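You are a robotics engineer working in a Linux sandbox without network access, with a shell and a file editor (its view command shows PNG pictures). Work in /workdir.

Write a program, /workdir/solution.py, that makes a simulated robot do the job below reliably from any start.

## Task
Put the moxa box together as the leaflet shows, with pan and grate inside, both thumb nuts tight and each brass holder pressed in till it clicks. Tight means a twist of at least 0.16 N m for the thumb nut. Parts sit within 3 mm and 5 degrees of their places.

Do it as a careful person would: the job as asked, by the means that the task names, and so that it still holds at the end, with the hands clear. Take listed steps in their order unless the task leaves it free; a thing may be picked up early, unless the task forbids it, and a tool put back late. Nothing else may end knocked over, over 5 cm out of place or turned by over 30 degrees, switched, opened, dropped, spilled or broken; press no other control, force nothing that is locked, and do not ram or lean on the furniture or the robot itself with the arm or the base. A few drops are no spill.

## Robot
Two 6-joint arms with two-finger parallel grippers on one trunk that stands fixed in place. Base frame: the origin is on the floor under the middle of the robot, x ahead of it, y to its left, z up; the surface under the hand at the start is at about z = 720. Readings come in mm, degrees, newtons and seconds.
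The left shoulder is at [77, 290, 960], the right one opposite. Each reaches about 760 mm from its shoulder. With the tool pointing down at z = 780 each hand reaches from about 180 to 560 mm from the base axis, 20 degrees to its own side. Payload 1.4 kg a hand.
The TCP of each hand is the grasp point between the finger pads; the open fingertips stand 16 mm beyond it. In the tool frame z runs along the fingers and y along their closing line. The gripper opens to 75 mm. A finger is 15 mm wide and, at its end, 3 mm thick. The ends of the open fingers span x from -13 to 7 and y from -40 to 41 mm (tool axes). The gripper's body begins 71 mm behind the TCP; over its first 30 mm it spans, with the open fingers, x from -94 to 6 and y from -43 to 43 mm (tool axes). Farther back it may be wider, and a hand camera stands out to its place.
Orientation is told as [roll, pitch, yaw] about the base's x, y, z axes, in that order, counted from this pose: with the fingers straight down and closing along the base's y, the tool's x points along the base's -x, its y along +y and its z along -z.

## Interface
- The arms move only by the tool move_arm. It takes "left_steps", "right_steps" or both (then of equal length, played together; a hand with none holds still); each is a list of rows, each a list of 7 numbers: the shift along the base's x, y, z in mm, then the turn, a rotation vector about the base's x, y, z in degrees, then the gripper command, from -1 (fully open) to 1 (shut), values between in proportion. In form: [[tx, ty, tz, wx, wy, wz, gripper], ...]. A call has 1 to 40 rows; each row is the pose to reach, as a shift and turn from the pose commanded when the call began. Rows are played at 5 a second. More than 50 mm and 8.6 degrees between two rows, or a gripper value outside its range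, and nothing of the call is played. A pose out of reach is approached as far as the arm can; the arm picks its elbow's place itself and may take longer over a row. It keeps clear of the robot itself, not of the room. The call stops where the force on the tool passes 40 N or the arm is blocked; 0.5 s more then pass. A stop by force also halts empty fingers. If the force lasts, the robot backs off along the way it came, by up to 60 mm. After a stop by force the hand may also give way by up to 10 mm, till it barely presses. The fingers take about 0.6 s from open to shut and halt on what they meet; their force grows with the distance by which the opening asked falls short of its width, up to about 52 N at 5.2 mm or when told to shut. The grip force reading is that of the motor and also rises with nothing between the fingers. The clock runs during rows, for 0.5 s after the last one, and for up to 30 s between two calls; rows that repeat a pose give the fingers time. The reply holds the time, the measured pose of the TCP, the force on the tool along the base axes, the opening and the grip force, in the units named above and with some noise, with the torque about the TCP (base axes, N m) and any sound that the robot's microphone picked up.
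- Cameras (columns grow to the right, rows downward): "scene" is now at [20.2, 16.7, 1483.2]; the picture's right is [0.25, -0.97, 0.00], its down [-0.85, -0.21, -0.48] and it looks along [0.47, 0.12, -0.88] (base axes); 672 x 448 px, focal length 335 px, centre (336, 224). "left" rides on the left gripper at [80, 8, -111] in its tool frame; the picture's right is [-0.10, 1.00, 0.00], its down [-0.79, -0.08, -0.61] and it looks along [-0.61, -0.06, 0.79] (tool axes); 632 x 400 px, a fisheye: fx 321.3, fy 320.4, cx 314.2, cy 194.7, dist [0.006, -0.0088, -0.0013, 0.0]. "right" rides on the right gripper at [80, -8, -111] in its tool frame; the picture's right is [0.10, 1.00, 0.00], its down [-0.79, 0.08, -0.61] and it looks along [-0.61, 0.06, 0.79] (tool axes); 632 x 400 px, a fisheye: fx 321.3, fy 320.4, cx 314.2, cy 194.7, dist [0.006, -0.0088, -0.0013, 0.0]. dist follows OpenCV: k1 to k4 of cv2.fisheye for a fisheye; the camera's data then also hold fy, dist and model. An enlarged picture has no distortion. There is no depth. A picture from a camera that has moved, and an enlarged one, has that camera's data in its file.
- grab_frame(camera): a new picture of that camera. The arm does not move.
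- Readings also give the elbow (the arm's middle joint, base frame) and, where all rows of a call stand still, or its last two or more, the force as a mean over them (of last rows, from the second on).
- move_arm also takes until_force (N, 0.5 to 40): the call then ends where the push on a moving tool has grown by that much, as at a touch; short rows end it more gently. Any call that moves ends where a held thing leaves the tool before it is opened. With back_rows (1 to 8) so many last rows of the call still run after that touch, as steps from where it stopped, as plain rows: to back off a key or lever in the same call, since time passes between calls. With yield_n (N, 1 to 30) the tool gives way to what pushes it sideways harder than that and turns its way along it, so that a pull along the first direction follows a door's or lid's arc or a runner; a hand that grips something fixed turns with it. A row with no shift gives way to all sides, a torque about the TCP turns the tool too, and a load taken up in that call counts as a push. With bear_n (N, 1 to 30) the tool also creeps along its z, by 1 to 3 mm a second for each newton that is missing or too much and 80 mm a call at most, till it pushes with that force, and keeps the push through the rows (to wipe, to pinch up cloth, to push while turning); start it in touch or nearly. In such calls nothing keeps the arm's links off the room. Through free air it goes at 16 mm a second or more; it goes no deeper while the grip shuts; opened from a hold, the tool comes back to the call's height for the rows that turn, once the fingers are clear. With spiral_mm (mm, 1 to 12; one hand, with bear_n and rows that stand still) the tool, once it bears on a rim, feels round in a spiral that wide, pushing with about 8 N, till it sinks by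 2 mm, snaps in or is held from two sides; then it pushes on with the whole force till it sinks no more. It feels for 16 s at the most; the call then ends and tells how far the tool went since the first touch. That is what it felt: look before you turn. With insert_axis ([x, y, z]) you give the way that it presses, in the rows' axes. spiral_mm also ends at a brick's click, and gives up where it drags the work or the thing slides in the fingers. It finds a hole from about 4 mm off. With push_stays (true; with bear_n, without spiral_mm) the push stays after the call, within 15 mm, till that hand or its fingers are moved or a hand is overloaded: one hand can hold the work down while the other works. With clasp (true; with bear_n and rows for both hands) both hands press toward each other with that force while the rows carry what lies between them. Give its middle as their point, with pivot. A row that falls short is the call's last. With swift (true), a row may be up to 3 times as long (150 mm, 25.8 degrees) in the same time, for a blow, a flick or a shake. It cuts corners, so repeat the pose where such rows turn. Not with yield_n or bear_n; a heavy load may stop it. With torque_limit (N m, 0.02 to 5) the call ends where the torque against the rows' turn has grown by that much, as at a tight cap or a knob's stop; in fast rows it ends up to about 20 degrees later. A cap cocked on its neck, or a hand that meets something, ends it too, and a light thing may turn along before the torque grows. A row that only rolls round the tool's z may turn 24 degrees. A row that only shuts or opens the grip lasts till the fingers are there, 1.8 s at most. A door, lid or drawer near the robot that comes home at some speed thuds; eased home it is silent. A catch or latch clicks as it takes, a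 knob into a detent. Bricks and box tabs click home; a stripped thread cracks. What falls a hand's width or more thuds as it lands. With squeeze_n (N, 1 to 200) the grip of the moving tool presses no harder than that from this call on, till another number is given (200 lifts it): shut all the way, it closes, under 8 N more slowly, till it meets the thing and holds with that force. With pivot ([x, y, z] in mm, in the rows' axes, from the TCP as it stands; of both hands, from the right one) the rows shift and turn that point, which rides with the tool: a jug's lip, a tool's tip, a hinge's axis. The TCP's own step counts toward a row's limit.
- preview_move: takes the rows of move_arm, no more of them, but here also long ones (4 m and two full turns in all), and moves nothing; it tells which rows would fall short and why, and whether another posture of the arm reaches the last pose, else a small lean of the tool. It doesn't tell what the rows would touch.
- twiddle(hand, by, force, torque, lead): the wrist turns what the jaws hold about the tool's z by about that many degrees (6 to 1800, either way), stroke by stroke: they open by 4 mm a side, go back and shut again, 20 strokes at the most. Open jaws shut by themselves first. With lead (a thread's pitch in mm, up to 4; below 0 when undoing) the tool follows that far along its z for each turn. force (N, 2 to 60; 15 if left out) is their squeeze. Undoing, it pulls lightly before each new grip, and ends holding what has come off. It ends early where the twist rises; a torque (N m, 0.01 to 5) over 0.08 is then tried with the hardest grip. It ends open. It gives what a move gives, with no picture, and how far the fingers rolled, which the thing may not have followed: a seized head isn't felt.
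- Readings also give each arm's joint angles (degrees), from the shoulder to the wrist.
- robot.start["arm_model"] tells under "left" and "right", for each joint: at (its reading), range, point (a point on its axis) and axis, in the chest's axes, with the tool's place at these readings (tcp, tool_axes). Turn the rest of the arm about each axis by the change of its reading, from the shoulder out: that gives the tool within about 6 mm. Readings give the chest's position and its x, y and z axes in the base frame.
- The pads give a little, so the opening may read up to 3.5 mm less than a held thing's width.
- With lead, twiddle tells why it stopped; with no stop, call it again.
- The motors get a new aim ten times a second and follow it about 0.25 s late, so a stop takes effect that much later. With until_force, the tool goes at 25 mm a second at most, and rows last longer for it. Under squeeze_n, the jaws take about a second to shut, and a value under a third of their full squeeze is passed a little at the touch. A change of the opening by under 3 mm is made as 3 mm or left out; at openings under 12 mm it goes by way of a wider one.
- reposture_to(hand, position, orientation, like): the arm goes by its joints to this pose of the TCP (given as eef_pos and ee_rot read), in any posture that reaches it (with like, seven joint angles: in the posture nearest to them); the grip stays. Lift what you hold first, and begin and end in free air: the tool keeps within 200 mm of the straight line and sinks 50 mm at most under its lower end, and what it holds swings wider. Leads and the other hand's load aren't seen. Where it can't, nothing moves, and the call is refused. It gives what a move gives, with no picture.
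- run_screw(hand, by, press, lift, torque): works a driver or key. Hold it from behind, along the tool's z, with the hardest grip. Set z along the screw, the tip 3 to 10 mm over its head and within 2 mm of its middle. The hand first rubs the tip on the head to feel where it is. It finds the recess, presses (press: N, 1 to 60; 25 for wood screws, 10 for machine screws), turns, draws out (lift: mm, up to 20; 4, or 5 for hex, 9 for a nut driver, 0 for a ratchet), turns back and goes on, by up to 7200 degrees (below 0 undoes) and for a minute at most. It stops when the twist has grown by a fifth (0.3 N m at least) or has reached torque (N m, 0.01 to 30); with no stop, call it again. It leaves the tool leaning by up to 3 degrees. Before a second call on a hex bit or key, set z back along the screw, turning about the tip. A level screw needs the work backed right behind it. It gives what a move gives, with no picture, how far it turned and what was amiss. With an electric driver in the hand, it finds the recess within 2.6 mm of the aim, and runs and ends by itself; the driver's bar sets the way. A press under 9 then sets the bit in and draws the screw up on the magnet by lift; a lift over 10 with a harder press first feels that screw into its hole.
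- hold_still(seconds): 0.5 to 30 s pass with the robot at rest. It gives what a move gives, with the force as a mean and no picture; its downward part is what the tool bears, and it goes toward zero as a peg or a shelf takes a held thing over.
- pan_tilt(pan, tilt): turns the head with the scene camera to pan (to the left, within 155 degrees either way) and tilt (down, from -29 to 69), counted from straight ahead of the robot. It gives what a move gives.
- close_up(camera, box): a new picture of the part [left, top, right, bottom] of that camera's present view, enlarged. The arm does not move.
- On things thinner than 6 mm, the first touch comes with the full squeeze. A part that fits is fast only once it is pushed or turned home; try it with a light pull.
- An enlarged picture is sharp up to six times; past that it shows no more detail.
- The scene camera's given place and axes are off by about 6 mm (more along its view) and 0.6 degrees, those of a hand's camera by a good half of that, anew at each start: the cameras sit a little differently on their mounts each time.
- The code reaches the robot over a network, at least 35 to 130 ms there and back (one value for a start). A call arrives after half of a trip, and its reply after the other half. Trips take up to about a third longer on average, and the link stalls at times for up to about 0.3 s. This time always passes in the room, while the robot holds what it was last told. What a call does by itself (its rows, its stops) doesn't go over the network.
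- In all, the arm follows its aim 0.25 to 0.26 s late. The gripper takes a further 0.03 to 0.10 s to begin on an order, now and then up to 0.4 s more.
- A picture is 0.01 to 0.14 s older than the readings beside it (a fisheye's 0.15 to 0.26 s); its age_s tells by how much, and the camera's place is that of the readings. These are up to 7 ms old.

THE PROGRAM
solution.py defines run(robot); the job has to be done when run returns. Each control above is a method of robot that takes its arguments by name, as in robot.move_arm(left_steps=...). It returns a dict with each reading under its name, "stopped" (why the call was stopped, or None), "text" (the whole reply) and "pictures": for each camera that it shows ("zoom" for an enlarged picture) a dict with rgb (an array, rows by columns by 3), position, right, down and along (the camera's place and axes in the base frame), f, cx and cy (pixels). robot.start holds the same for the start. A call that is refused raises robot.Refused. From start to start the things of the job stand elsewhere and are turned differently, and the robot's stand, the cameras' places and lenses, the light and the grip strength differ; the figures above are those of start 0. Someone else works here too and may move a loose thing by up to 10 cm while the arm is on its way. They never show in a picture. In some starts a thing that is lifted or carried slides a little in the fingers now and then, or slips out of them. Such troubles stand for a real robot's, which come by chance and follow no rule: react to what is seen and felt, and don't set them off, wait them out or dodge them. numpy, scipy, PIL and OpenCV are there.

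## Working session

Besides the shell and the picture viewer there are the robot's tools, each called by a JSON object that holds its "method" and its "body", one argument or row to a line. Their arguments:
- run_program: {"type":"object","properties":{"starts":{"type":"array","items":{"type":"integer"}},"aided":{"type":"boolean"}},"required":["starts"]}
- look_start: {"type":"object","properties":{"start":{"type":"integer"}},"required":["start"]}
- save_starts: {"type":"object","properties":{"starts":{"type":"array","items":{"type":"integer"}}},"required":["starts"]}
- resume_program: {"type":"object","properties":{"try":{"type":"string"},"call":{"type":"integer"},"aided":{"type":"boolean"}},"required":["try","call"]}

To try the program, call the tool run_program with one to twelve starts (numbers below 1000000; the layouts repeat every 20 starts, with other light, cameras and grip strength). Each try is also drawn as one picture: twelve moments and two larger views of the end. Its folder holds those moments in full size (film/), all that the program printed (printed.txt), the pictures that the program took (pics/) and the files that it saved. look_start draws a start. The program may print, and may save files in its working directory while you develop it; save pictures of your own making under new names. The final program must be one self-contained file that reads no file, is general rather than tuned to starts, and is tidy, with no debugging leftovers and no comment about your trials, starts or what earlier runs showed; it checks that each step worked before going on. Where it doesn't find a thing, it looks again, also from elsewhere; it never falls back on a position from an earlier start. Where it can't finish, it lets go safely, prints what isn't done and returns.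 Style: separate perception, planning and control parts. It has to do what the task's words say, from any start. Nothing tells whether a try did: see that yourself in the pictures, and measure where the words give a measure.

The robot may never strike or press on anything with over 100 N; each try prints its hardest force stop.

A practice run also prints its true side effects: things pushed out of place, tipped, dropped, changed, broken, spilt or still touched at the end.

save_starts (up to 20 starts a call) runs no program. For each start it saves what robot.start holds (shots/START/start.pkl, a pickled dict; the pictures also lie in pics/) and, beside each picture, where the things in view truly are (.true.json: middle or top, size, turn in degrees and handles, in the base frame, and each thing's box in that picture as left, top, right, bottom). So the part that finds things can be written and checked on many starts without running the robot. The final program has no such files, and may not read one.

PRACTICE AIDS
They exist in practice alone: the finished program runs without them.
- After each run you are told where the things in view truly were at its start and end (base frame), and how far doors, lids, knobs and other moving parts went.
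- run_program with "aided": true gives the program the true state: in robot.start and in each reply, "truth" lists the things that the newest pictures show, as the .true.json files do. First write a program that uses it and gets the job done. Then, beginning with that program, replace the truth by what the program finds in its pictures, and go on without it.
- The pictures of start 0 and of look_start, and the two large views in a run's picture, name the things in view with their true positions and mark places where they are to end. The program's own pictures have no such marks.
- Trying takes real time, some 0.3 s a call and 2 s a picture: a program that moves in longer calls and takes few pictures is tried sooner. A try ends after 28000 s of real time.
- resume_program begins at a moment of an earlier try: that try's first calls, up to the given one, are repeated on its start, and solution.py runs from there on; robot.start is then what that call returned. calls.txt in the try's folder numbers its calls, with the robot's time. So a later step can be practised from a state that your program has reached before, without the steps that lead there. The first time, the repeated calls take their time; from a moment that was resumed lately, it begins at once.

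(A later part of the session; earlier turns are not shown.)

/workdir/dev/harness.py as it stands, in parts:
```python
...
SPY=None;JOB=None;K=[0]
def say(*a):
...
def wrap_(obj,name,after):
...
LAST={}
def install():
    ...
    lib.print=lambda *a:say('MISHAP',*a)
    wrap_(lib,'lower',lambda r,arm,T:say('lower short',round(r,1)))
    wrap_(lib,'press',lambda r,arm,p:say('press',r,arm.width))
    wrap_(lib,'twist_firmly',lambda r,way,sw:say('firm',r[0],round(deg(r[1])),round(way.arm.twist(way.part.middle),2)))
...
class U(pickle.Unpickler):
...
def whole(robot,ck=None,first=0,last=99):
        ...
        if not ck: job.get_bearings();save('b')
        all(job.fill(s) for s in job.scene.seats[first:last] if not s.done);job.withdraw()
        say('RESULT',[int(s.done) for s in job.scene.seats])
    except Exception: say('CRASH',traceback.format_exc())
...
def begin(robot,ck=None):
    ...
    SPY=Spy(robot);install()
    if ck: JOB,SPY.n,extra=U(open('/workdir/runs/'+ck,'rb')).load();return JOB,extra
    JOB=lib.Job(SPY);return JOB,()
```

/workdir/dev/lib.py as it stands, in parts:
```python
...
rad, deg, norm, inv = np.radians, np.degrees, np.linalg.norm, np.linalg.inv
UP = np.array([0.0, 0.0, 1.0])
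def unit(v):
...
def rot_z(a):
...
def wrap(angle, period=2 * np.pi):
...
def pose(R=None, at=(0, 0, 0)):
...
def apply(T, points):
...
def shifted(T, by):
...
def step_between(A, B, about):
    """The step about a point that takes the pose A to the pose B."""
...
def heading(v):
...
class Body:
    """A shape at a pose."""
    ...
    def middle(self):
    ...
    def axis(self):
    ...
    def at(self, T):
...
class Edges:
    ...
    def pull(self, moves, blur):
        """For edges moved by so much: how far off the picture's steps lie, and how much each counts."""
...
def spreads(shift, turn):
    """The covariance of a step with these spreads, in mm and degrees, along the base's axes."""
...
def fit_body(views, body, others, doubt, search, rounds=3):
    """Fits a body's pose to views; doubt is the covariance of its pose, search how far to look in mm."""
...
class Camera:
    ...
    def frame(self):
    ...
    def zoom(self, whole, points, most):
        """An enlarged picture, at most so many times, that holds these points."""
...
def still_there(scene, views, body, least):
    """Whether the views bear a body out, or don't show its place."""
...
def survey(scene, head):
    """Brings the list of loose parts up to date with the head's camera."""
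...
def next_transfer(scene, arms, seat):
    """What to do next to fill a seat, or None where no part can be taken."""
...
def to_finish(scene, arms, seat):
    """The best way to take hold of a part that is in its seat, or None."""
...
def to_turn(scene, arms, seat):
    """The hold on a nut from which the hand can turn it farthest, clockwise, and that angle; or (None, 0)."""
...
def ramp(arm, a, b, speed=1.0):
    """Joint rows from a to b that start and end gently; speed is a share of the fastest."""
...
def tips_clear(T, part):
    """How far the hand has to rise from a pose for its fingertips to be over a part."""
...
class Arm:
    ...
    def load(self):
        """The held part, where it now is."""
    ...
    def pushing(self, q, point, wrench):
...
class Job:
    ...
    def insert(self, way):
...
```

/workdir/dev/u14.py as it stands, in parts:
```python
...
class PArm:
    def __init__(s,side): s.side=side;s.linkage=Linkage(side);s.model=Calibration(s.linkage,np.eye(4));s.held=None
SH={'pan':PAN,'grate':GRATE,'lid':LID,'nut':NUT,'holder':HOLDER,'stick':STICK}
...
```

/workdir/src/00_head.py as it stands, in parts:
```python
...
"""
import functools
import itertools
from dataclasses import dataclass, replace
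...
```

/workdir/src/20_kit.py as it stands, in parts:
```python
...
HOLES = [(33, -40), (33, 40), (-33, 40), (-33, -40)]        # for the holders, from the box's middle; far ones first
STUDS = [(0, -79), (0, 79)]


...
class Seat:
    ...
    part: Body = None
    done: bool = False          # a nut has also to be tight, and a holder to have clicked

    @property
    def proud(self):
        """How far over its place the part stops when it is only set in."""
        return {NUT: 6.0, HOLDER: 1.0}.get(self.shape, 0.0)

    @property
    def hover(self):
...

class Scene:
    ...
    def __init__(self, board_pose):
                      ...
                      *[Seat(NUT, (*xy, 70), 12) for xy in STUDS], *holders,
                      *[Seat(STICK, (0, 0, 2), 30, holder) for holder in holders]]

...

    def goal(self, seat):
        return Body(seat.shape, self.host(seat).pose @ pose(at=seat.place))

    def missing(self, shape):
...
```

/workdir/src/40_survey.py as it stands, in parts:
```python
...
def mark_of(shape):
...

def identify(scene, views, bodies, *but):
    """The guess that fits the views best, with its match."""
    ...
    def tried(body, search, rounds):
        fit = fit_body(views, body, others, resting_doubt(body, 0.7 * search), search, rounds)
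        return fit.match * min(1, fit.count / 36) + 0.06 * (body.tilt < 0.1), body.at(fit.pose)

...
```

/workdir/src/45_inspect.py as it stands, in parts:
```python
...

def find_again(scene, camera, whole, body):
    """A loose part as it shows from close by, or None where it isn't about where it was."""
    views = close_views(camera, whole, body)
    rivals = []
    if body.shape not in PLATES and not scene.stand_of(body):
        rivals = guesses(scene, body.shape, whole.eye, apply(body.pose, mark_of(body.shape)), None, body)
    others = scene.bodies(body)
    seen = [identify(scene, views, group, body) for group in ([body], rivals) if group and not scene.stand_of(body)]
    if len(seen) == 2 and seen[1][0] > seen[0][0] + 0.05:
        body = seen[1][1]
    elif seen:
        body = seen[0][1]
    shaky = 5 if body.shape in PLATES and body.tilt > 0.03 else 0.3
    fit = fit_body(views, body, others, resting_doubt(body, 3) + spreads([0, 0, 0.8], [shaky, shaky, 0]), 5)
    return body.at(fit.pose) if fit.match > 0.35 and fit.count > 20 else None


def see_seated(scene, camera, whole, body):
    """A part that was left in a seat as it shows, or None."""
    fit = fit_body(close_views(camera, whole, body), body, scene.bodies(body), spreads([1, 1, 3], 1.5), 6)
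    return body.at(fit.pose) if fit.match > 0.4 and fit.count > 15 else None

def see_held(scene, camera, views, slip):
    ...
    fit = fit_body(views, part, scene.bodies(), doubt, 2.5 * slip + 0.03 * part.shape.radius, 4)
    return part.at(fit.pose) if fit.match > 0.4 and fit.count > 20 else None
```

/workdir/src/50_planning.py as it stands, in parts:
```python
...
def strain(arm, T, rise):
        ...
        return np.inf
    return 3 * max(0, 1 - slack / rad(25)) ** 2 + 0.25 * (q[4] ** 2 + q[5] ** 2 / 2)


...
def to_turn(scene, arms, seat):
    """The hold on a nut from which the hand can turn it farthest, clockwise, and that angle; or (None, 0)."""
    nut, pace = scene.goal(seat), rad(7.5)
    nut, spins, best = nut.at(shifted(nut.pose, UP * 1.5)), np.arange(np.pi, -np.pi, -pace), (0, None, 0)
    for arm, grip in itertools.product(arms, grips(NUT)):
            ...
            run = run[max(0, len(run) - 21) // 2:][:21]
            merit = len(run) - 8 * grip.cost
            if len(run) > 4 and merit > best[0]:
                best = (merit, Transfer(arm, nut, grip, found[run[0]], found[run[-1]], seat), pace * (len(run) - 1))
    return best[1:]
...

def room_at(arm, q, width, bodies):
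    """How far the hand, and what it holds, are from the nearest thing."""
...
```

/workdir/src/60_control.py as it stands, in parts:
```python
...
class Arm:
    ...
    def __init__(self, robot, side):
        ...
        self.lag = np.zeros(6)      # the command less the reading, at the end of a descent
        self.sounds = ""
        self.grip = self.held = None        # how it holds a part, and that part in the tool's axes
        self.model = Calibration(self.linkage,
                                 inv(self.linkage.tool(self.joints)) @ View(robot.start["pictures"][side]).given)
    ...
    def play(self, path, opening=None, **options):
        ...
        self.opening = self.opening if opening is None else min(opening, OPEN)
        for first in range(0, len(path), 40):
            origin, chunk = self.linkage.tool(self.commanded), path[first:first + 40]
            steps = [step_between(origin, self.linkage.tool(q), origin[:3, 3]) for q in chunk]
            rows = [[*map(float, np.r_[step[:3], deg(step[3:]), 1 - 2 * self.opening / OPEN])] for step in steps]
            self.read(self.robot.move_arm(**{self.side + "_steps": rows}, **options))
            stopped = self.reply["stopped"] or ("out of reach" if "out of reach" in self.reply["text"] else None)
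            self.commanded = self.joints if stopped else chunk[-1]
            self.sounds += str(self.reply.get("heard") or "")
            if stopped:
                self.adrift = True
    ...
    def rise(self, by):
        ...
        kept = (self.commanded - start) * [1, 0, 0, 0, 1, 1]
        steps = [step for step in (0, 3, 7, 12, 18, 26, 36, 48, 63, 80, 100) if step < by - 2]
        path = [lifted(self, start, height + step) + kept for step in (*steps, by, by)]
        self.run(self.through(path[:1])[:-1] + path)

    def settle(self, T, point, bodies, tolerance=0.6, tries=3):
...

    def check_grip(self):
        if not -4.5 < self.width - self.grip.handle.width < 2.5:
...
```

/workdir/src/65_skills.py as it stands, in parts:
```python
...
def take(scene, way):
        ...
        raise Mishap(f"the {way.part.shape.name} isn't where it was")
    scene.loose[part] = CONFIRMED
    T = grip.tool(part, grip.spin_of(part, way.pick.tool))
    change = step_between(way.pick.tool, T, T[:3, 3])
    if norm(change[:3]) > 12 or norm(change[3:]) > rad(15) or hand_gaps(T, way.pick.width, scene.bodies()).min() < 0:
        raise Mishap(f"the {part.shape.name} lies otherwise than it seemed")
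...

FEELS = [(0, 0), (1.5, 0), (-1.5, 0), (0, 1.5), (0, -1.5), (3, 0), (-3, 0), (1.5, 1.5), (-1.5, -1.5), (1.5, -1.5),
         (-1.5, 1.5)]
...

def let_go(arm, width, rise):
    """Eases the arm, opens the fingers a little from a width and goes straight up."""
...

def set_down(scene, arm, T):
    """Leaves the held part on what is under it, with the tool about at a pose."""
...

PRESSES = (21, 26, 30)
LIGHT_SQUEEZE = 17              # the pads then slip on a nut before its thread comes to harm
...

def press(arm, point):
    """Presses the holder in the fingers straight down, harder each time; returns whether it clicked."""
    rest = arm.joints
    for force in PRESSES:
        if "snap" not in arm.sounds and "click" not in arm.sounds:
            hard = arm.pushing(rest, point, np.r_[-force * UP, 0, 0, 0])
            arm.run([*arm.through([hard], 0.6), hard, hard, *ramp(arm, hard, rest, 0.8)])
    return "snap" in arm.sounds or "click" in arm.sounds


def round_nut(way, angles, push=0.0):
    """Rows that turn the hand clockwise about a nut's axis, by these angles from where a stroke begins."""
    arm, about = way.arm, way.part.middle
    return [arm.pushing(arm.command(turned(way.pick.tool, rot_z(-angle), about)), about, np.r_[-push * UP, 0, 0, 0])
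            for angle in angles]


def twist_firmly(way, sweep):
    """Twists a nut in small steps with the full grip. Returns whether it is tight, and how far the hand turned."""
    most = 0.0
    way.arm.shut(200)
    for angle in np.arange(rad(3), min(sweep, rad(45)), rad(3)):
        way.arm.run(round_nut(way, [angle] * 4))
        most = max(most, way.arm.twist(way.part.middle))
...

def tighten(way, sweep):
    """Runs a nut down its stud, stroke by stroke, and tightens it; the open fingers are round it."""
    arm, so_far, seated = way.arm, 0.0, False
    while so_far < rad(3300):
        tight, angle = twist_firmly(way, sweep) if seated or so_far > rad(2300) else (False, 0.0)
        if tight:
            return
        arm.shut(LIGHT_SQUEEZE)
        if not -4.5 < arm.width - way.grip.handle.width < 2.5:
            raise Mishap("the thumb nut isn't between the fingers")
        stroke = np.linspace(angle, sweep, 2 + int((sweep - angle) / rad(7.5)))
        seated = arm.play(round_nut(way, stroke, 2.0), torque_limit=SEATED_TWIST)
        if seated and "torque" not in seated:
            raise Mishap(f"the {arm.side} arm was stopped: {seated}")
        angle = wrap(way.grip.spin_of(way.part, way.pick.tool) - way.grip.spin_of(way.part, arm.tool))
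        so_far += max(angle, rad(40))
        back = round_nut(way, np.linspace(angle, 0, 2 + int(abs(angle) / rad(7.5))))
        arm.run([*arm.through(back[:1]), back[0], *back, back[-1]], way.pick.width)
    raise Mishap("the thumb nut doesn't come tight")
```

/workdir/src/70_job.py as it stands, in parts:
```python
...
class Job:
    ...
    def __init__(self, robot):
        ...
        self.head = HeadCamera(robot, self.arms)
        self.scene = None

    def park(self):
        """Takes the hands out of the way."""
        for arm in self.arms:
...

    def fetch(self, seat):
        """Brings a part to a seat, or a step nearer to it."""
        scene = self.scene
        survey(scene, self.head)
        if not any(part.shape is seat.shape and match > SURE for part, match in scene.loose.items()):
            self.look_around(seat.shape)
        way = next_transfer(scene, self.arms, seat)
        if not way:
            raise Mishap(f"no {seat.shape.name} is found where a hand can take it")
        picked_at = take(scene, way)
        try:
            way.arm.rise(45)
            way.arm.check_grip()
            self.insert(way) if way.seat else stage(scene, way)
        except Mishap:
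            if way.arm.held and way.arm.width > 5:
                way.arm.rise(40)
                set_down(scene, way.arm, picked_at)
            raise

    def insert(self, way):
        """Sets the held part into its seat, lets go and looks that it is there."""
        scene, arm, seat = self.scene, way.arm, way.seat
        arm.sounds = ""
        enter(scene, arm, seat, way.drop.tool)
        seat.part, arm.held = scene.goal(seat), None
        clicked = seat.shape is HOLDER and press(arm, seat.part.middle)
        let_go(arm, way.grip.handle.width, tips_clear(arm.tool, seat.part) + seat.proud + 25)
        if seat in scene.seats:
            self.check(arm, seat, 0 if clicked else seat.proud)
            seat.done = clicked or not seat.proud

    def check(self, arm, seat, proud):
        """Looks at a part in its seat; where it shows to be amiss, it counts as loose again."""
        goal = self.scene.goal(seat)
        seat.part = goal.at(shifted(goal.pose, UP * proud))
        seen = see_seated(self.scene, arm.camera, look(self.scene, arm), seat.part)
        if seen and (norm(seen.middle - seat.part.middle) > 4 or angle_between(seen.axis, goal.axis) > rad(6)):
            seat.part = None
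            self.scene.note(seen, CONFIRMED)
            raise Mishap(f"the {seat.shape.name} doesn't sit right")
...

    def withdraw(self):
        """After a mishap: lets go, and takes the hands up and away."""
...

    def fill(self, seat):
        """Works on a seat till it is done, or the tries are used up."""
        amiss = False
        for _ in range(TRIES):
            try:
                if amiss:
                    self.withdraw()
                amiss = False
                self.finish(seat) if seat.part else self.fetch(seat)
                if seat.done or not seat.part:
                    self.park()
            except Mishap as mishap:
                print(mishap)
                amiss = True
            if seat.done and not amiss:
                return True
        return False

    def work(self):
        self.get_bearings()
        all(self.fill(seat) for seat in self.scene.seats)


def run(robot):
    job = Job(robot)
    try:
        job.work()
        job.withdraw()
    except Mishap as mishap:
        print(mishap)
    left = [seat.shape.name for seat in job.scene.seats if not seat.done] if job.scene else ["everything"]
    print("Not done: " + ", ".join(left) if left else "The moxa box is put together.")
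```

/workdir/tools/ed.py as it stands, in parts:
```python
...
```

View /workdir/v/a.png

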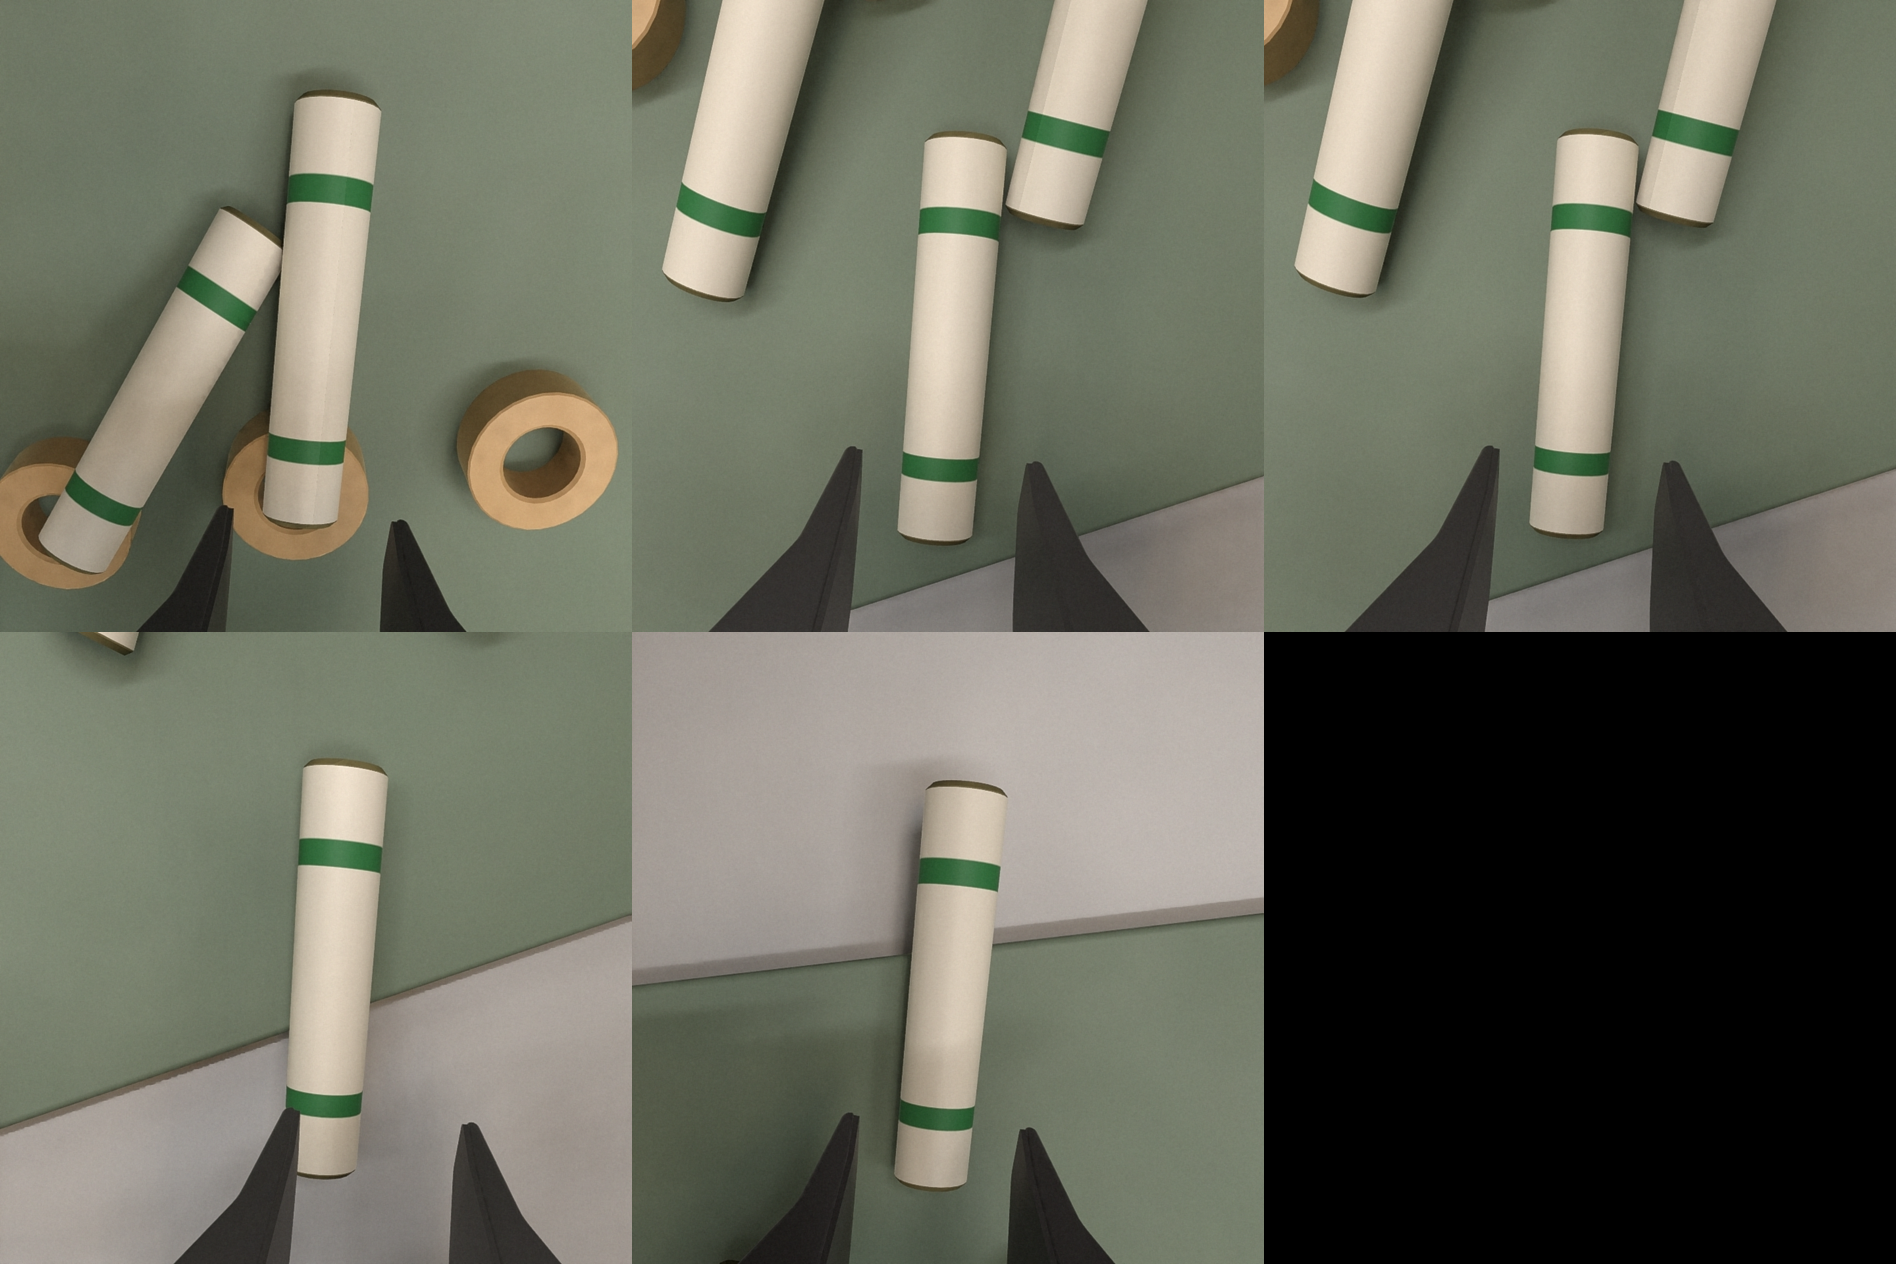

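```bash
cd /workdir && python3 - <<'E'
import sys; sys.path.insert(0,'tools')
from ed import *
# kit
sub('src/20_kit.py','Seat(STICK, (0, 0, 2), 30, holder)','Seat(STICK, (0, 0, 5), 27, holder)',
'''    done: bool = False          # a nut has also to be tight, and a holder to have clicked
''','''    done: bool = False          # a nut has also to be tight, and a holder to have clicked
    turned: float = 0.0         # how far a nut has been run down
''',
'''    @property
    def proud(self):
        """How far over its place the part stops when it is only set in."""
        return {NUT: 6.0, HOLDER: 1.0}.get(self.shape, 0.0)
''','''    @property
    def proud(self):
        """How far over its place the part is while it is only set in."""
        rest = {NUT: 6.0 - PITCH * self.turned / (2 * np.pi), HOLDER: 1.0}.get(self.shape, 0.0)
        return 0.0 if self.done else max(rest, 0.0)
''',
'''STUDS = [(0, -79), (0, 79)]
''','''STUDS, PITCH = [(0, -79), (0, 79)], 1.0
''',
'''    def goal(self, seat):
        return Body(seat.shape, self.host(seat).pose @ pose(at=seat.place))
''','''    def goal(self, seat, over=0.0):
        return Body(seat.shape, self.host(seat).pose @ pose(at=np.add(seat.place, UP * over)))

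    def sits_in(self, seat, body):
        """Whether a body is where a part that was set into a seat would be."""
        goal = self.goal(seat, seat.proud)
        off = body.middle - goal.middle
        askew = body.shape in PLATES and abs(body.pose[:3, 0] @ goal.pose[:3, 1]) > np.sin(rad(5))
        upright = abs(body.axis[2]) if body.shape is STICK else body.axis[2]
        return norm(off[:2]) < 5 and abs(off[2]) < 3.5 and upright > np.cos(rad(5)) and not askew

    def all_found(self, shape):
        """Whether all parts of a kind are seated or were clearly seen."""
        return not self.missing(shape) and all(m > SURE for body, m in self.loose.items() if body.shape is shape)
''')
# inspect
cut('src/45_inspect.py','def find_again','def see_seated','''def find_again(scene, camera, whole, body):
    """A loose part as it shows from close by, or None where it isn't about where it was."""
    views, others = close_views(camera, whole, body), scene.bodies(body)

    def fitted(guess):
        shaky = 5 if guess.shape in PLATES and guess.tilt > 0.03 else 0.3
        return fit_body(views, guess, others, resting_doubt(guess, 3) + spreads([0, 0, 0.8], [shaky, shaky, 0]), 5)

    fits = [fitted(body)]
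    if not scene.stand_of(body):
        fits.append(fitted(identify(scene, views, [body], body)[1]))
        rivals = [] if body.shape in PLATES else guesses(scene, body.shape, whole.eye,
                                                         apply(body.pose, mark_of(body.shape)), None, body)
        fits += [fitted(identify(scene, views, rivals, body)[1])] if rivals else []
    fit = max(zip((0.02, 0.04, 0), fits), key=lambda pair: pair[0] + merit(pair[1]))[1]
    return body.at(fit.pose) if fit.match > 0.35 and fit.count > 20 else None


''')
sub('src/45_inspect.py','fit.match > 0.4 and fit.count > 20 else None','fit.match > 0.4 and fit.count > 12 else None')
sub('src/40_survey.py','''def identify(scene''','''def merit(fit):
    """How well a fit shows a part; most parts stand upright."""
    return fit.match * min(1, fit.count / 36) + 0.06 * (fit.pose[2, 2] > 0.995)


def identify(scene''','''        return fit.match * min(1, fit.count / 36) + 0.06 * (body.tilt < 0.1), body.at(fit.pose)''','''        return merit(fit), body.at(fit.pose)''')
# planning
sub('src/50_planning.py','''    return 3 * max(0, 1 - slack / rad(25)) ** 2 + 0.25 * (q[4] ** 2 + q[5] ** 2 / 2)
''','''    shyness = sum(2 * np.exp(-(norm(T[:3, 3] - S[:3, 3]) / 30) ** 2 - (norm(T[:3, :3] - S[:3, :3]) / 0.5) ** 2)
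                  for S in arm.setbacks)
    return 3 * max(0, 1 - slack / rad(25)) ** 2 + 0.25 * (q[4] ** 2 + q[5] ** 2 / 2) + shyness
''','''    nut, pace = scene.goal(seat), rad(7.5)
    nut, spins, best = nut.at(shifted(nut.pose, UP * 1.5)), np.arange(np.pi, -np.pi, -pace), (0, None, 0)''','''    nut, pace = scene.goal(seat, 1.5), rad(7.5)
    spins, best = np.arange(np.pi, -np.pi, -pace), (0, None, 0)''','''            merit = len(run) - 8 * grip.cost
            if len(run) > 4 and merit > best[0]:
                best = (merit,''','''            worth = len(run) - 8 * grip.cost
            if len(run) > 4 and worth > best[0]:
                best = (worth,''',
'''def room_at(arm''','''def in_short_steps(arm, a, b):
    """Joint rows after a up to b: b alone, unless that is a longer step than the robot takes."""
    A = arm.linkage.tool(a)
    step = step_between(A, arm.linkage.tool(b), A[:3, 3])
    if norm(step[:3]) < 49 and norm(step[3:]) < rad(8.5):
        return [b]
    return in_short_steps(arm, a, (a + b) / 2) + in_short_steps(arm, (a + b) / 2, b)


def next_feel(misses):
    """Where to try next, from where a seat is thought to be, after the part has landed on its rim at these."""
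    spots = np.array(list(itertools.product(np.arange(-4, 4.1, 0.5), repeat=2)))
    odds = (1 + (spots ** 2).sum(1) / 8) ** -3
    for miss in misses:
        odds *= 1 - 0.85 * np.exp(-((spots - miss[:2]) ** 2).sum(1) / 1.8)
    return np.r_[spots[odds.argmax()], 0]


def room_at(arm''')
# control
sub('src/60_control.py','''        self.sounds = ""
''','''        self.sounds = ""
        self.setbacks = []          # tool poses at which the present step has failed before
''','''        for first in range(0, len(path), 40):
''','''        path = [q for a, b in zip([self.commanded, *path], path) for q in in_short_steps(self, a, b)]
        for first in range(0, len(path), 40):
''','''        steps = [step for step in (0, 3, 7, 12, 18, 26, 36, 48, 63, 80, 100) if step < by - 2]
        path = [lifted(self, start, height + step) + kept for step in (*steps, by, by)]
        self.run(self.through(path[:1])[:-1] + path)
''','''        steps = [step for step in (3, 7, 12, 18, 26, 36, 48, 63, 80, 100) if step < by - 2]
        path = itertools.accumulate((*steps, by, by), lambda q, step: lifted(self, q, height + step), initial=start)
        self.run(self.through([start + kept])[:-1] + [q + kept for q in path])
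''','''    def check_grip(self):''','''    @contextlib.contextmanager
    def trying(self, T):
        """Notes a tool pose as a setback if what is done there fails."""
        try:
            yield
        except Mishap:
            self.setbacks.append(T)
            raise

    def check_grip(self):''')
sub('src/00_head.py','import functools\n','import contextlib\nimport functools\n')
cut('src/65_skills.py','FEELS = [','def let_go','''FEELS = 16                      # how often the mouth of a seat is felt for
DRIFT = 1.2                     # a descending hand runs so much farther out than one at rest


def enter(scene, arm, seat, near):
    """Brings the held part down into its seat; where it lands on the rim, it tries a little aside."""
    arm.travel(shifted(aim(scene, arm, seat, near), UP * seat.hover), scene.bodies())
    arm.check_grip()
    misses, drift = [], DRIFT * unit((near[:3, 3] - arm.linkage.base) * [1, 1, 0])
    for k in range(FEELS):
        if k % 4 == 0:
            measure_held(scene, arm, scene.goal(seat))
        home, feel = aim(scene, arm, seat, near), next_feel(misses)
        foot = apply(inv(home), scene.goal(seat, seat.proud).pose[:3, 3])
        above = shifted(home, feel - drift + UP * (seat.depth + 4))
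        arm.settle(above, apply(above, foot), scene.bodies(), *((1.0, 2) if k else (0.6, 3)))
        short = lower(arm, shifted(home, feel - drift + UP * seat.proud), seat.depth - seat.proud)
        arm.check_grip()
        if short < -3.5:
            raise Mishap(f"the {seat.shape.name} doesn't come to rest in its seat")
        if short < 2.5:
            return
        misses.append((apply(arm.tool, foot) - apply(home, foot)) * [1, 1, 0])
        drift += 0.4 * (misses[-1] - feel).clip(-2, 2)
        arm.rise(max(above[2, 3] - arm.tool[2, 3], 4) + (18 if k % 4 == 3 else 6))
    raise Mishap(f"the {seat.shape.name} doesn't go in")


def lower(arm, T, rim=0.0):
    """Goes straight down to a pose, in stages, till the held part rests; returns how far short it stays.

    Once the part is past a rim, at some height over the pose, it may be pushed harder.
    """
    aimed_at = arm.tool[2, 3] - T[2, 3]
    while aimed_at > -6:
        stage = min(13, aimed_at + 6)
        arm.run(arm.descend(shifted(T, UP * aimed_at), stage, 2.2))
        aimed_at, short = aimed_at - stage, arm.tool[2, 3] - T[2, 3]
        if short > aimed_at + (5.5 if short > max(rim - 4, 2.5) else 12):
            break
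    return arm.tool[2, 3] - T[2, 3]


''')
cut('src/65_skills.py','def tighten',None,'''def tighten(way, sweep):
    """Runs a nut down its stud, stroke by stroke, and tightens it; the open fingers are round it."""
    arm, seat, bearing = way.arm, way.seat, None
    for _ in range(int(2 * np.pi * (seat.proud / PITCH + 2) / sweep) + 4):
        tight, angle = twist_firmly(way, sweep) if bearing or not seat.proud else (False, 0.0)
        if tight:
            return
        arm.shut(LIGHT_SQUEEZE)
        if not -4.5 < arm.width - way.grip.handle.width < 2.5:
            raise Mishap("the thumb nut isn't between the fingers")
        stroke = np.linspace(angle, sweep, 2 + int((sweep - angle) / rad(7.5)))
        limit = {"torque_limit": SEATED_TWIST} if seat.proud < 0.6 * PITCH else {}
        bearing = arm.play(round_nut(way, stroke, 2.0), **limit)
        if bearing and "torque" not in bearing:
            raise Mishap(f"the {arm.side} arm was stopped: {bearing}")
        angle = wrap(way.grip.spin_of(way.part, way.pick.tool) - way.grip.spin_of(way.part, arm.tool))
        seat.turned += angle
        back = round_nut(way, np.linspace(angle, 0, 2 + int(abs(angle) / rad(7.5))))
        arm.run([*arm.through(back[:1]), back[0], *back, back[-1]], way.pick.width)
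        if arm.adrift:
            arm.commanded = (arm.commanded + arm.joints + arm.lag) / 2
    raise Mishap("the thumb nut doesn't come tight")
''')
E
grep -n "rested\|stand_of" src/*.py | cut -c1-140
```

```text
src/20_kit.py:122:    def stand_of(self, body):
src/40_survey.py:107:def rested(scene, body, *but):
src/40_survey.py:138:            body = rested(scene, Body(shape, pose(R, at - R @ mark)), *but)
src/40_survey.py:168:    return max((tried(rested(scene, levelled(body), *but), 3, 2) for _, body in rough[:4]), key=lambda pair: pair[0])
src/45_inspect.py:23:    if not scene.stand_of(body):
src/50_planning.py:210:        return rested(scene, part.at(pose(R, spot.middle - R @ part.shape.middle)), part)
src/50_planning.py:235:        if stand is scene.stand_of(stick):
src/50_planning.py:237:        if all(scene.stand_of(other) is not stand for other in scene.loose):
```

```bash
cd /workdir && python3 - <<'E'
import sys; sys.path.insert(0,'tools')
from ed import *
sub('src/20_kit.py','''    done: bool = False          # a nut has also to be tight, and a holder to have clicked
    turned: float = 0.0         # how far a nut has been run down
''','''    fast: bool = False          # whether a nut is tight, or a holder has clicked
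    turned: float = 0.0         # how far a nut has been run down

    @property
    def done(self):
        return bool(self.part) and (self.fast or self.shape not in (NUT, HOLDER))
''','return 0.0 if self.done else max(rest, 0.0)','return 0.0 if self.fast else max(rest, 0.0)',
'''    def all_found(self''','''    def put(self, seat, seen=None):
        """Notes a part as being in a seat. A lid has some play there, so it stays where it was seen."""
        seat.part = self.goal(seat, seat.proud)
        if seen and seat.shape is LID:
            seat.part = seen.at(pose(rot_z(heading(seen.pose[:, 0])), (*seen.pose[:2, 3], seat.part.pose[2, 3])))

    def adopt(self, seat):
        """Lets a loose part that was clearly seen in an empty seat fill it; returns whether there was one."""
        for body, match in self.loose.items():
            if body.shape is seat.shape and match > SURE and self.sits_in(seat, body):
                del self.loose[body]
                self.put(seat, body)
                return True
        return False

    def all_found(self''')
sub('src/45_inspect.py','''def see_seated(scene, camera, whole, body):
    """A part that was left in a seat as it shows, or None."""
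    fit = fit_body(close_views(camera, whole, body), body, scene.bodies(body), spreads([1, 1, 3], 1.5), 6)
''','''def see_seated(scene, camera, whole, seat):
    """The part in or at a seat as it shows, or None."""
    body = scene.goal(seat, seat.proud)
    fit = fit_body(close_views(camera, whole, body), body, scene.bodies(seat.part), spreads([1, 1, 3], 1.5), 6)
''')
sub('src/60_control.py','''    def check_grip(self):
        if not -4.5 < self.width - self.grip.handle.width < 2.5:
''','''    def spans(self, handle):
        """Whether the fingers are as far apart as they are on a handle; their pads give a little."""
        return -4.5 < self.width - handle.width < 2.5

    def check_grip(self):
        if not self.spans(self.grip.handle):
''','''            self.read(self.robot.move_arm(**{self.side + "_steps": rows}, **options))
''','''            try:
                self.read(self.robot.move_arm(**{self.side + "_steps": rows}, **options))
            except self.robot.Refused as refusal:
                return str(refusal)
''')
sub('src/65_skills.py','if not -4.5 < arm.width - way.grip.handle.width < 2.5:','if not arm.spans(way.grip.handle):',
'''        if short < -3.5:
            raise Mishap(f"the {seat.shape.name} doesn't come to rest in its seat")
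''','''        if short < -3.5 and seat.shape is STICK:
            raise Mishap("the moxa stick has swung aside in the fingers")
''','''    scene.loose[part] = CONFIRMED
    T =''','''    scene.loose[part] = CONFIRMED
    if way.seat and scene.sits_in(way.seat, part):
        raise Mishap(f"the {part.shape.name} is in its seat already")
    T =''','''def set_down(scene''','''def look_at_seat(scene, arm, seat):
    """The part in or at a seat as it shows from over it, and from higher up if it seems amiss; or None."""
    seen = see_seated(scene, arm.camera, look(scene, arm), seat)
    if not seen or not scene.sits_in(seat, seen):
        arm.rise(25)
        seen = see_seated(scene, arm.camera, look(scene, arm), seat)
    return seen


def set_down(scene''')
cut('src/70_job.py','    def fetch(self','    def withdraw','''    def fetch(self, seat):
        """Brings a part to a seat, or a step nearer to it."""
        scene = self.scene
        survey(scene, self.head)
        if not any(part.shape is seat.shape and match > SURE for part, match in scene.loose.items()):
            self.look_around(seat.shape)
        if scene.adopt(seat):
            return
        way = next_transfer(scene, self.arms, seat)
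        if not way:
            raise Mishap(f"no {seat.shape.name} is found where a hand can take it")
        with way.arm.trying(way.pick.tool):
            picked_at = take(scene, way)
        try:
            way.arm.rise(45)
            way.arm.check_grip()
            with way.arm.trying(way.drop.tool):
                self.insert(way) if way.seat else stage(scene, way)
        except Mishap:
            if way.arm.held:
                self.unload(way, picked_at)
            raise

    def unload(self, way, picked_at):
        """After a mishap with a part in the hand: puts it back, or looks whether it has fallen into its seat."""
        scene, arm, seat = self.scene, way.arm, way.seat
        arm.run([arm.commanded] * 5)
        if arm.width > 5:
            arm.rise(40)
            set_down(scene, arm, picked_at)
        elif seat in scene.seats and norm((arm.tool - way.drop.tool)[:2, 3]) < 30:
            arm.rise(15)
            arm.open(way.pick.width)
            seen = look_at_seat(scene, arm, seat)
            if seen:
                scene.loose[seen] = CONFIRMED
                scene.adopt(seat)

    def insert(self, way):
        """Sets the held part into its seat, lets go and looks that it is there."""
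        scene, arm, seat = self.scene, way.arm, way.seat
        enter(scene, arm, seat, way.drop.tool)
        scene.put(seat)
        arm.held = None
        seat.fast = seat.shape is HOLDER and press(arm, seat.part.middle)
        let_go(arm, way.grip.handle.width, tips_clear(arm.tool, seat.part) + 25)
        if seat in scene.seats:
            self.check(arm, seat)

    def check(self, arm, seat):
        """Looks at a part in its seat; where it shows to be amiss, it counts as loose again."""
        scene = self.scene
        seen = look_at_seat(scene, arm, seat)
        if seen and seat.shape is NUT:
            over = seen.pose[2, 3] - scene.goal(seat).pose[2, 3]
            if abs(over - seat.proud) > 3:
                seat.fast, seat.turned = False, 2 * np.pi * max(NUT_TRAVEL - over, 0) / PITCH
        if seat.fast or seen and scene.sits_in(seat, seen):
            return scene.put(seat, seen)
        if seen:
            seat.part, seat.turned, scene.loose[seen] = None, 0.0, CONFIRMED
            raise Mishap(f"the {seat.shape.name} doesn't sit right")
        self.park()
        if self.strayed(seat):
            raise Mishap(f"the {seat.shape.name} isn't in its seat")

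    def strayed(self, seat):
        """Whether the part that was left in a seat shows elsewhere; the seat then counts as empty."""
        scene, part = self.scene, seat.part
        seat.part = None
        survey(scene, self.head)
        if scene.all_found(seat.shape) and not scene.adopt(seat):
            seat.turned = 0.0
        seat.part = seat.part or (None if scene.all_found(seat.shape) else part)
        scene.loose = {body: match for body, match in scene.loose.items() if match > SURE}
        return not seat.part

    def finish(self, seat):
        """Tightens a nut, or presses a holder, that is in its seat."""
        scene = self.scene
        way, sweep = to_turn(scene, self.arms, seat) if seat.shape is NUT else (to_finish(scene, self.arms, seat), 0)
        if not way:
            raise Mishap(f"no hand can work on the {seat.shape.name}")
        arm = way.arm
        if any(other is not arm and other.tool[2, 3] < 980 for other in self.arms):
            self.park()
        hover(scene, way)
        if any(other.setbacks for other in self.arms):
            self.check(arm, seat)
            hover(scene, way)
        with arm.trying(way.pick.tool):
            close_in(scene, arm, way.pick.tool, tips_clear(way.pick.tool, seat.part))
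            if seat.shape is NUT:
                tighten(way, sweep)
            else:
                arm.shut(way.grip.handle.squeeze)
                if not press(arm, seat.part.middle):
                    raise Mishap("the brass holder doesn't click")
        seat.fast = True
        let_go(arm, way.grip.handle.width, tips_clear(arm.tool, seat.part) + 25)
        self.check(arm, seat)

''')
cut('src/70_job.py','    def fill(self','def run(robot','''    def fill(self, seat):
        """Works on a seat till it is done, or the tries are used up."""
        for _ in range(TRIES):
            try:
                if self.amiss:
                    self.withdraw()
                self.amiss = False
                if not seat.done:
                    self.finish(seat) if seat.part else self.fetch(seat)
                if seat.done or not seat.part:
                    self.park()
                if seat.done:
                    break
            except Mishap as mishap:
                print(mishap)
                self.amiss = True
        for arm in self.arms:
            arm.setbacks.clear()
        return seat.done

    def last_look(self):
        """Whether the sticks, which nothing holds fast, are all still in their holders."""
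        whole = self.head.frame()
        views = [self.head.zoom(whole, np.vstack([part.skin for part in self.scene.seated]), 4)]
        return not any([self.strayed(seat) for seat in self.scene.seats
                        if seat.shape is STICK and not still_there(self.scene, views, seat.part, 0.4)])

    def work(self):
        self.get_bearings()
        for _ in range(3):
            if not all(self.fill(seat) for seat in self.scene.seats) or self.last_look():
                break


''')
sub('src/70_job.py','''        self.scene = None

    def park''','''        self.scene = None
        self.amiss = False          # whether a mishap may have left a hand among the things

    def park''')
sub('src/20_kit.py','STUDS, PITCH = [(0, -79), (0, 79)], 1.0','''STUDS = [(0, -79), (0, 79)]
NUT_TRAVEL, PITCH = 6.0, 1.0                                # from where a nut's thread takes, down to the lid''','{NUT: 6.0 - PITCH','{NUT: NUT_TRAVEL - PITCH')
sub('src/65_skills.py','''    rest = arm.joints
    for force''','''    rest, arm.sounds = arm.joints, ""
    for force''')
sub('dev/harness.py','''        all(job.fill(s) for s in job.scene.seats[first:last] if not s.done);job.withdraw()
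''','''        if all(job.fill(s) for s in job.scene.seats[first:last] if not s.done) and last==99: say('LAST LOOK',job.last_look())
        job.withdraw()
''',"lambda r,arm,T:say('lower short',round(r,1))","lambda r,arm,T,*a:say('lower short',round(r,1),(T[:2,3]-arm.tool[:2,3]).round(1))",
"    wrap_(lib,'press'","    wrap_(lib,'next_feel',lambda r,m:m and say('missed',m[-1][:2].round(1),'next',r[:2]))\n    wrap_(lib,'still_there',lambda r,sc,v,b,l:(not r or b in sc.seated) and say('still',r,b.shape.name,b.middle.round(),round(LAST['fit'].match,2)))\n    wrap_(lib,'press'")
sub('dev/u14.py','s.held=None','s.held=None;s.setbacks=[]')
E
python3 tools/build.py && cat solution.py && cat tools/build.py
```

```text
import sys; sys.path.insert(0,'/workdir/dev')
import harness as H
def run(robot): H.whole(robot)
import glob,sys
out=sys.argv[1] if len(sys.argv)>1 else '/workdir/dev/lib.py'
open(out,'w').write(''.join(open(f).read() for f in sorted(glob.glob('/workdir/src/*.py'))).rstrip()+'\n')
```

```bash
cd /workdir && python3 - <<'E'
import sys; sys.path.insert(0,'tools')
from ed import *
cut('src/70_job.py','''        if scene.all_found(seat.shape) and not scene.adopt''','    def finish','''        if not scene.adopt(seat) and not scene.all_found(seat.shape):
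            seat.part = part
            scene.loose = {body: match for body, match in scene.loose.items() if match > SURE}
        return not seat.part

''')
sub('src/70_job.py','''        if seen and seat.shape is NUT:
''','''        if seen and seat.shape is NUT and not (seat.fast and seat.turned > rad(1800)):
''','''            seat.part, seat.turned, scene.loose[seen] = None, 0.0, CONFIRMED
''','''            seat.part, scene.loose[seen] = None, CONFIRMED
''','''        scene = self.scene
        survey(scene, self.head)
''','''        scene, seat.turned = self.scene, 0.0
        survey(scene, self.head)
''','''        enter(scene, arm, seat, way.drop.tool)
''','''        arm.sounds = ""
        enter(scene, arm, seat, way.drop.tool)
''','''            else:
                arm.shut(way.grip.handle.squeeze)
''','''            else:
                arm.sounds = ""
                arm.shut(way.grip.handle.squeeze)
''')
cut('src/65_skills.py','def press(arm','def round_nut','''def press(arm, point):
    """Presses the holder in the fingers straight down, harder each time; returns whether it is fast.

    That shows in its click or, where none was heard, in that it bears a light pull.
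    """
    rest, T = arm.joints, arm.tool

    def clicked():
        return "snap" in arm.sounds or "click" in arm.sounds

    for force in PRESSES:
        hard = arm.pushing(rest, point, np.r_[-force * UP, 0, 0, 0])
        if clicked() or arm.play([*arm.through([hard], 0.6), hard, hard, *ramp(arm, hard, rest, 0.8)]):
            break
    if clicked():
        return True
    arm.rise(11)
    came_up = arm.tool[2, 3] - T[2, 3]
    arm.run(arm.descend(shifted(T, UP * 11), 14))
    return came_up < 4 and force == PRESSES[-1]


''')
sub('src/65_skills.py','PRESSES = (21, 26, 30)','PRESSES = (21, 26, 30, 33)')
sub('dev/harness.py','''    if ck: JOB,SPY.n,extra=U(open('/workdir/runs/'+ck,'rb')).load();return JOB,extra''','''    if ck:
        JOB,SPY.n,extra=U(open('/workdir/runs/'+ck,'rb')).load()
        if not hasattr(JOB,'amiss'):
            JOB.amiss=False
            for a in JOB.arms: a.setbacks=[]
            for s in JOB.scene.seats:
                s.fast=s.__dict__.pop('done') and s.shape in (NUT,HOLDER);s.turned=0.
                if s.shape is STICK: s.place=(0,0,5);s.depth=27
        return JOB,extra''')
E
python3 tools/build.py && cat > solution.py <<'E'
import sys; sys.path.insert(0,'/workdir/dev')
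import harness as H
def run(robot): H.whole(robot,'023_start16/ck_433_6.pkl')
E
```

```text
(no output)
```

{"method": "resume_program", "body": {
  "try": "023_start16",
  "call": 433,
  "aided": true
}}

```text
start 16: the program ran to its end; ended at 1276 s after 167 calls; force stops 0; side effects: none; picture: runs/024_start16/film.png
truly, at the start (base frame, mm): ash pan middle [388.0, 390.0, 743.0], turned -90.0 degrees; ember grate middle [393.0, 550.0, 743.0], turned -90.0 degrees; moxa box lid middle [543.0, 450.0, 752.0], turned -90.0 degrees; moxa stick middle [478.0, -5.0, 779.0], turned -90.0 degrees; moxa stick middle [478.0, -68.0, 779.0], turned -90.0 degrees; moxa stick middle [478.0, -131.0, 779.0], turned -90.0 degrees; moxa stick middle [478.0, -194.0, 779.0], turned -90.0 degrees; thumb nut middle [385.0, 210.0, 743.0], turned 108.0 degrees; thumb nut middle [290.0, 246.0, 729.0], turned 116.0 degrees; brass holder middle [567.0, -186.0, 750.0], turned 43.0 degrees; brass holder middle [440.0, -81.0, 750.0], turned -90.0 degrees; brass holder middle [532.0, 18.0, 750.0], turned -96.0 degrees; brass holder middle [346.0, -204.0, 750.0], turned -35.0 degrees; moxa box work board middle [488.0, 200.0, 736.0], turned -90.0 degrees; moxa box middle [568.0, 200.0, 775.0], turned -90.0 degrees
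truly, at the end (base frame, mm): moxa box lid middle [566.0, 201.0, 812.0], turned -90.0 degrees; moxa stick middle [599.0, 161.0, 835.0], turned -78.0 degrees; moxa stick middle [600.0, 241.0, 835.0], turned -43.0 degrees; moxa stick middle [533.0, 241.0, 835.0], turned -51.0 degrees; moxa stick middle [534.0, 161.0, 835.0], turned -57.0 degrees; thumb nut middle [567.0, 279.0, 813.0], turned 104.0 degrees; thumb nut middle [567.0, 121.0, 813.0], turned 48.0 degrees; brass holder middle [533.0, 161.0, 802.0], turned 21.0 degrees; brass holder middle [599.0, 161.0, 802.0], turned -84.0 degrees; brass holder middle [599.0, 241.0, 802.0], turned -112.0 degrees; brass holder middle [533.0, 241.0, 802.0], turned 22.0 degrees
/-90.0
[581 t1241] settle [ 0.4 -0.9  0.7] [ 0.1 -0.1 -0. ] lag [ 0.1  0.3  0.1 -0.2 -0.2 -0.1]
[587 t1254] pose True rest [-0.8 -1.1 -0.2] [ 0.14 -0.13 -0.3 ]
[587 t1254] held moxa stick OK m0.85 n65 moved [ 2.7 -0.8  5.7] [ 0.  -1.1 -0.1] err[ 0.7 -0.9  0.6] tilt 1.6/2 yaw -57.4/-57.0
[587 t1254] held moxa stick OK m0.82 n66 moved [ 0.3 -0.1 -0.1] [ 0.2  0.2 -0. ] err[ 0.9 -1.   0.5] tilt 1.4/2 yaw -57.4/-57.0
[589 t1261] settle [0.2 0.1 0. ] [ 0.1  0.1 -0.1] lag [ 0.1  0.3  0.3 -0.5 -0.1 -0.1]
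[592 t1266] lower short -1.5 [-0.5  0. ]
[596 t1272] pose True rest [-0.8 -0.9 -0.3] [ 0.15 -0.17 -0.26]
[597 t1272] seated moxa stick OK m0.88 n152 moved [-2.5  0.8 -0.4] [0.3 0.1 0. ] err[-0.9 -0.2  0.6] tilt 0.3/0 yaw -89.9/-57.0
[598 t1276] FILLED moxa stick
[598 t1276] CHECKPOINT 12
[600 t1276] still True moxa stick [594. 155. 836.] 0.87
[600 t1276] still True moxa stick [593. 235. 836.] 0.9
[600 t1276] still True moxa stick [527. 235. 836.] 0.9
[600 t1276] still True moxa stick [528. 155. 836.] 0.88
[600 t1276] LAST LOOK True
[600 t1276] RESULT [1, 1, 1, 1, 1, 1, 1, 1, 1, 1, 1, 1, 1]
```

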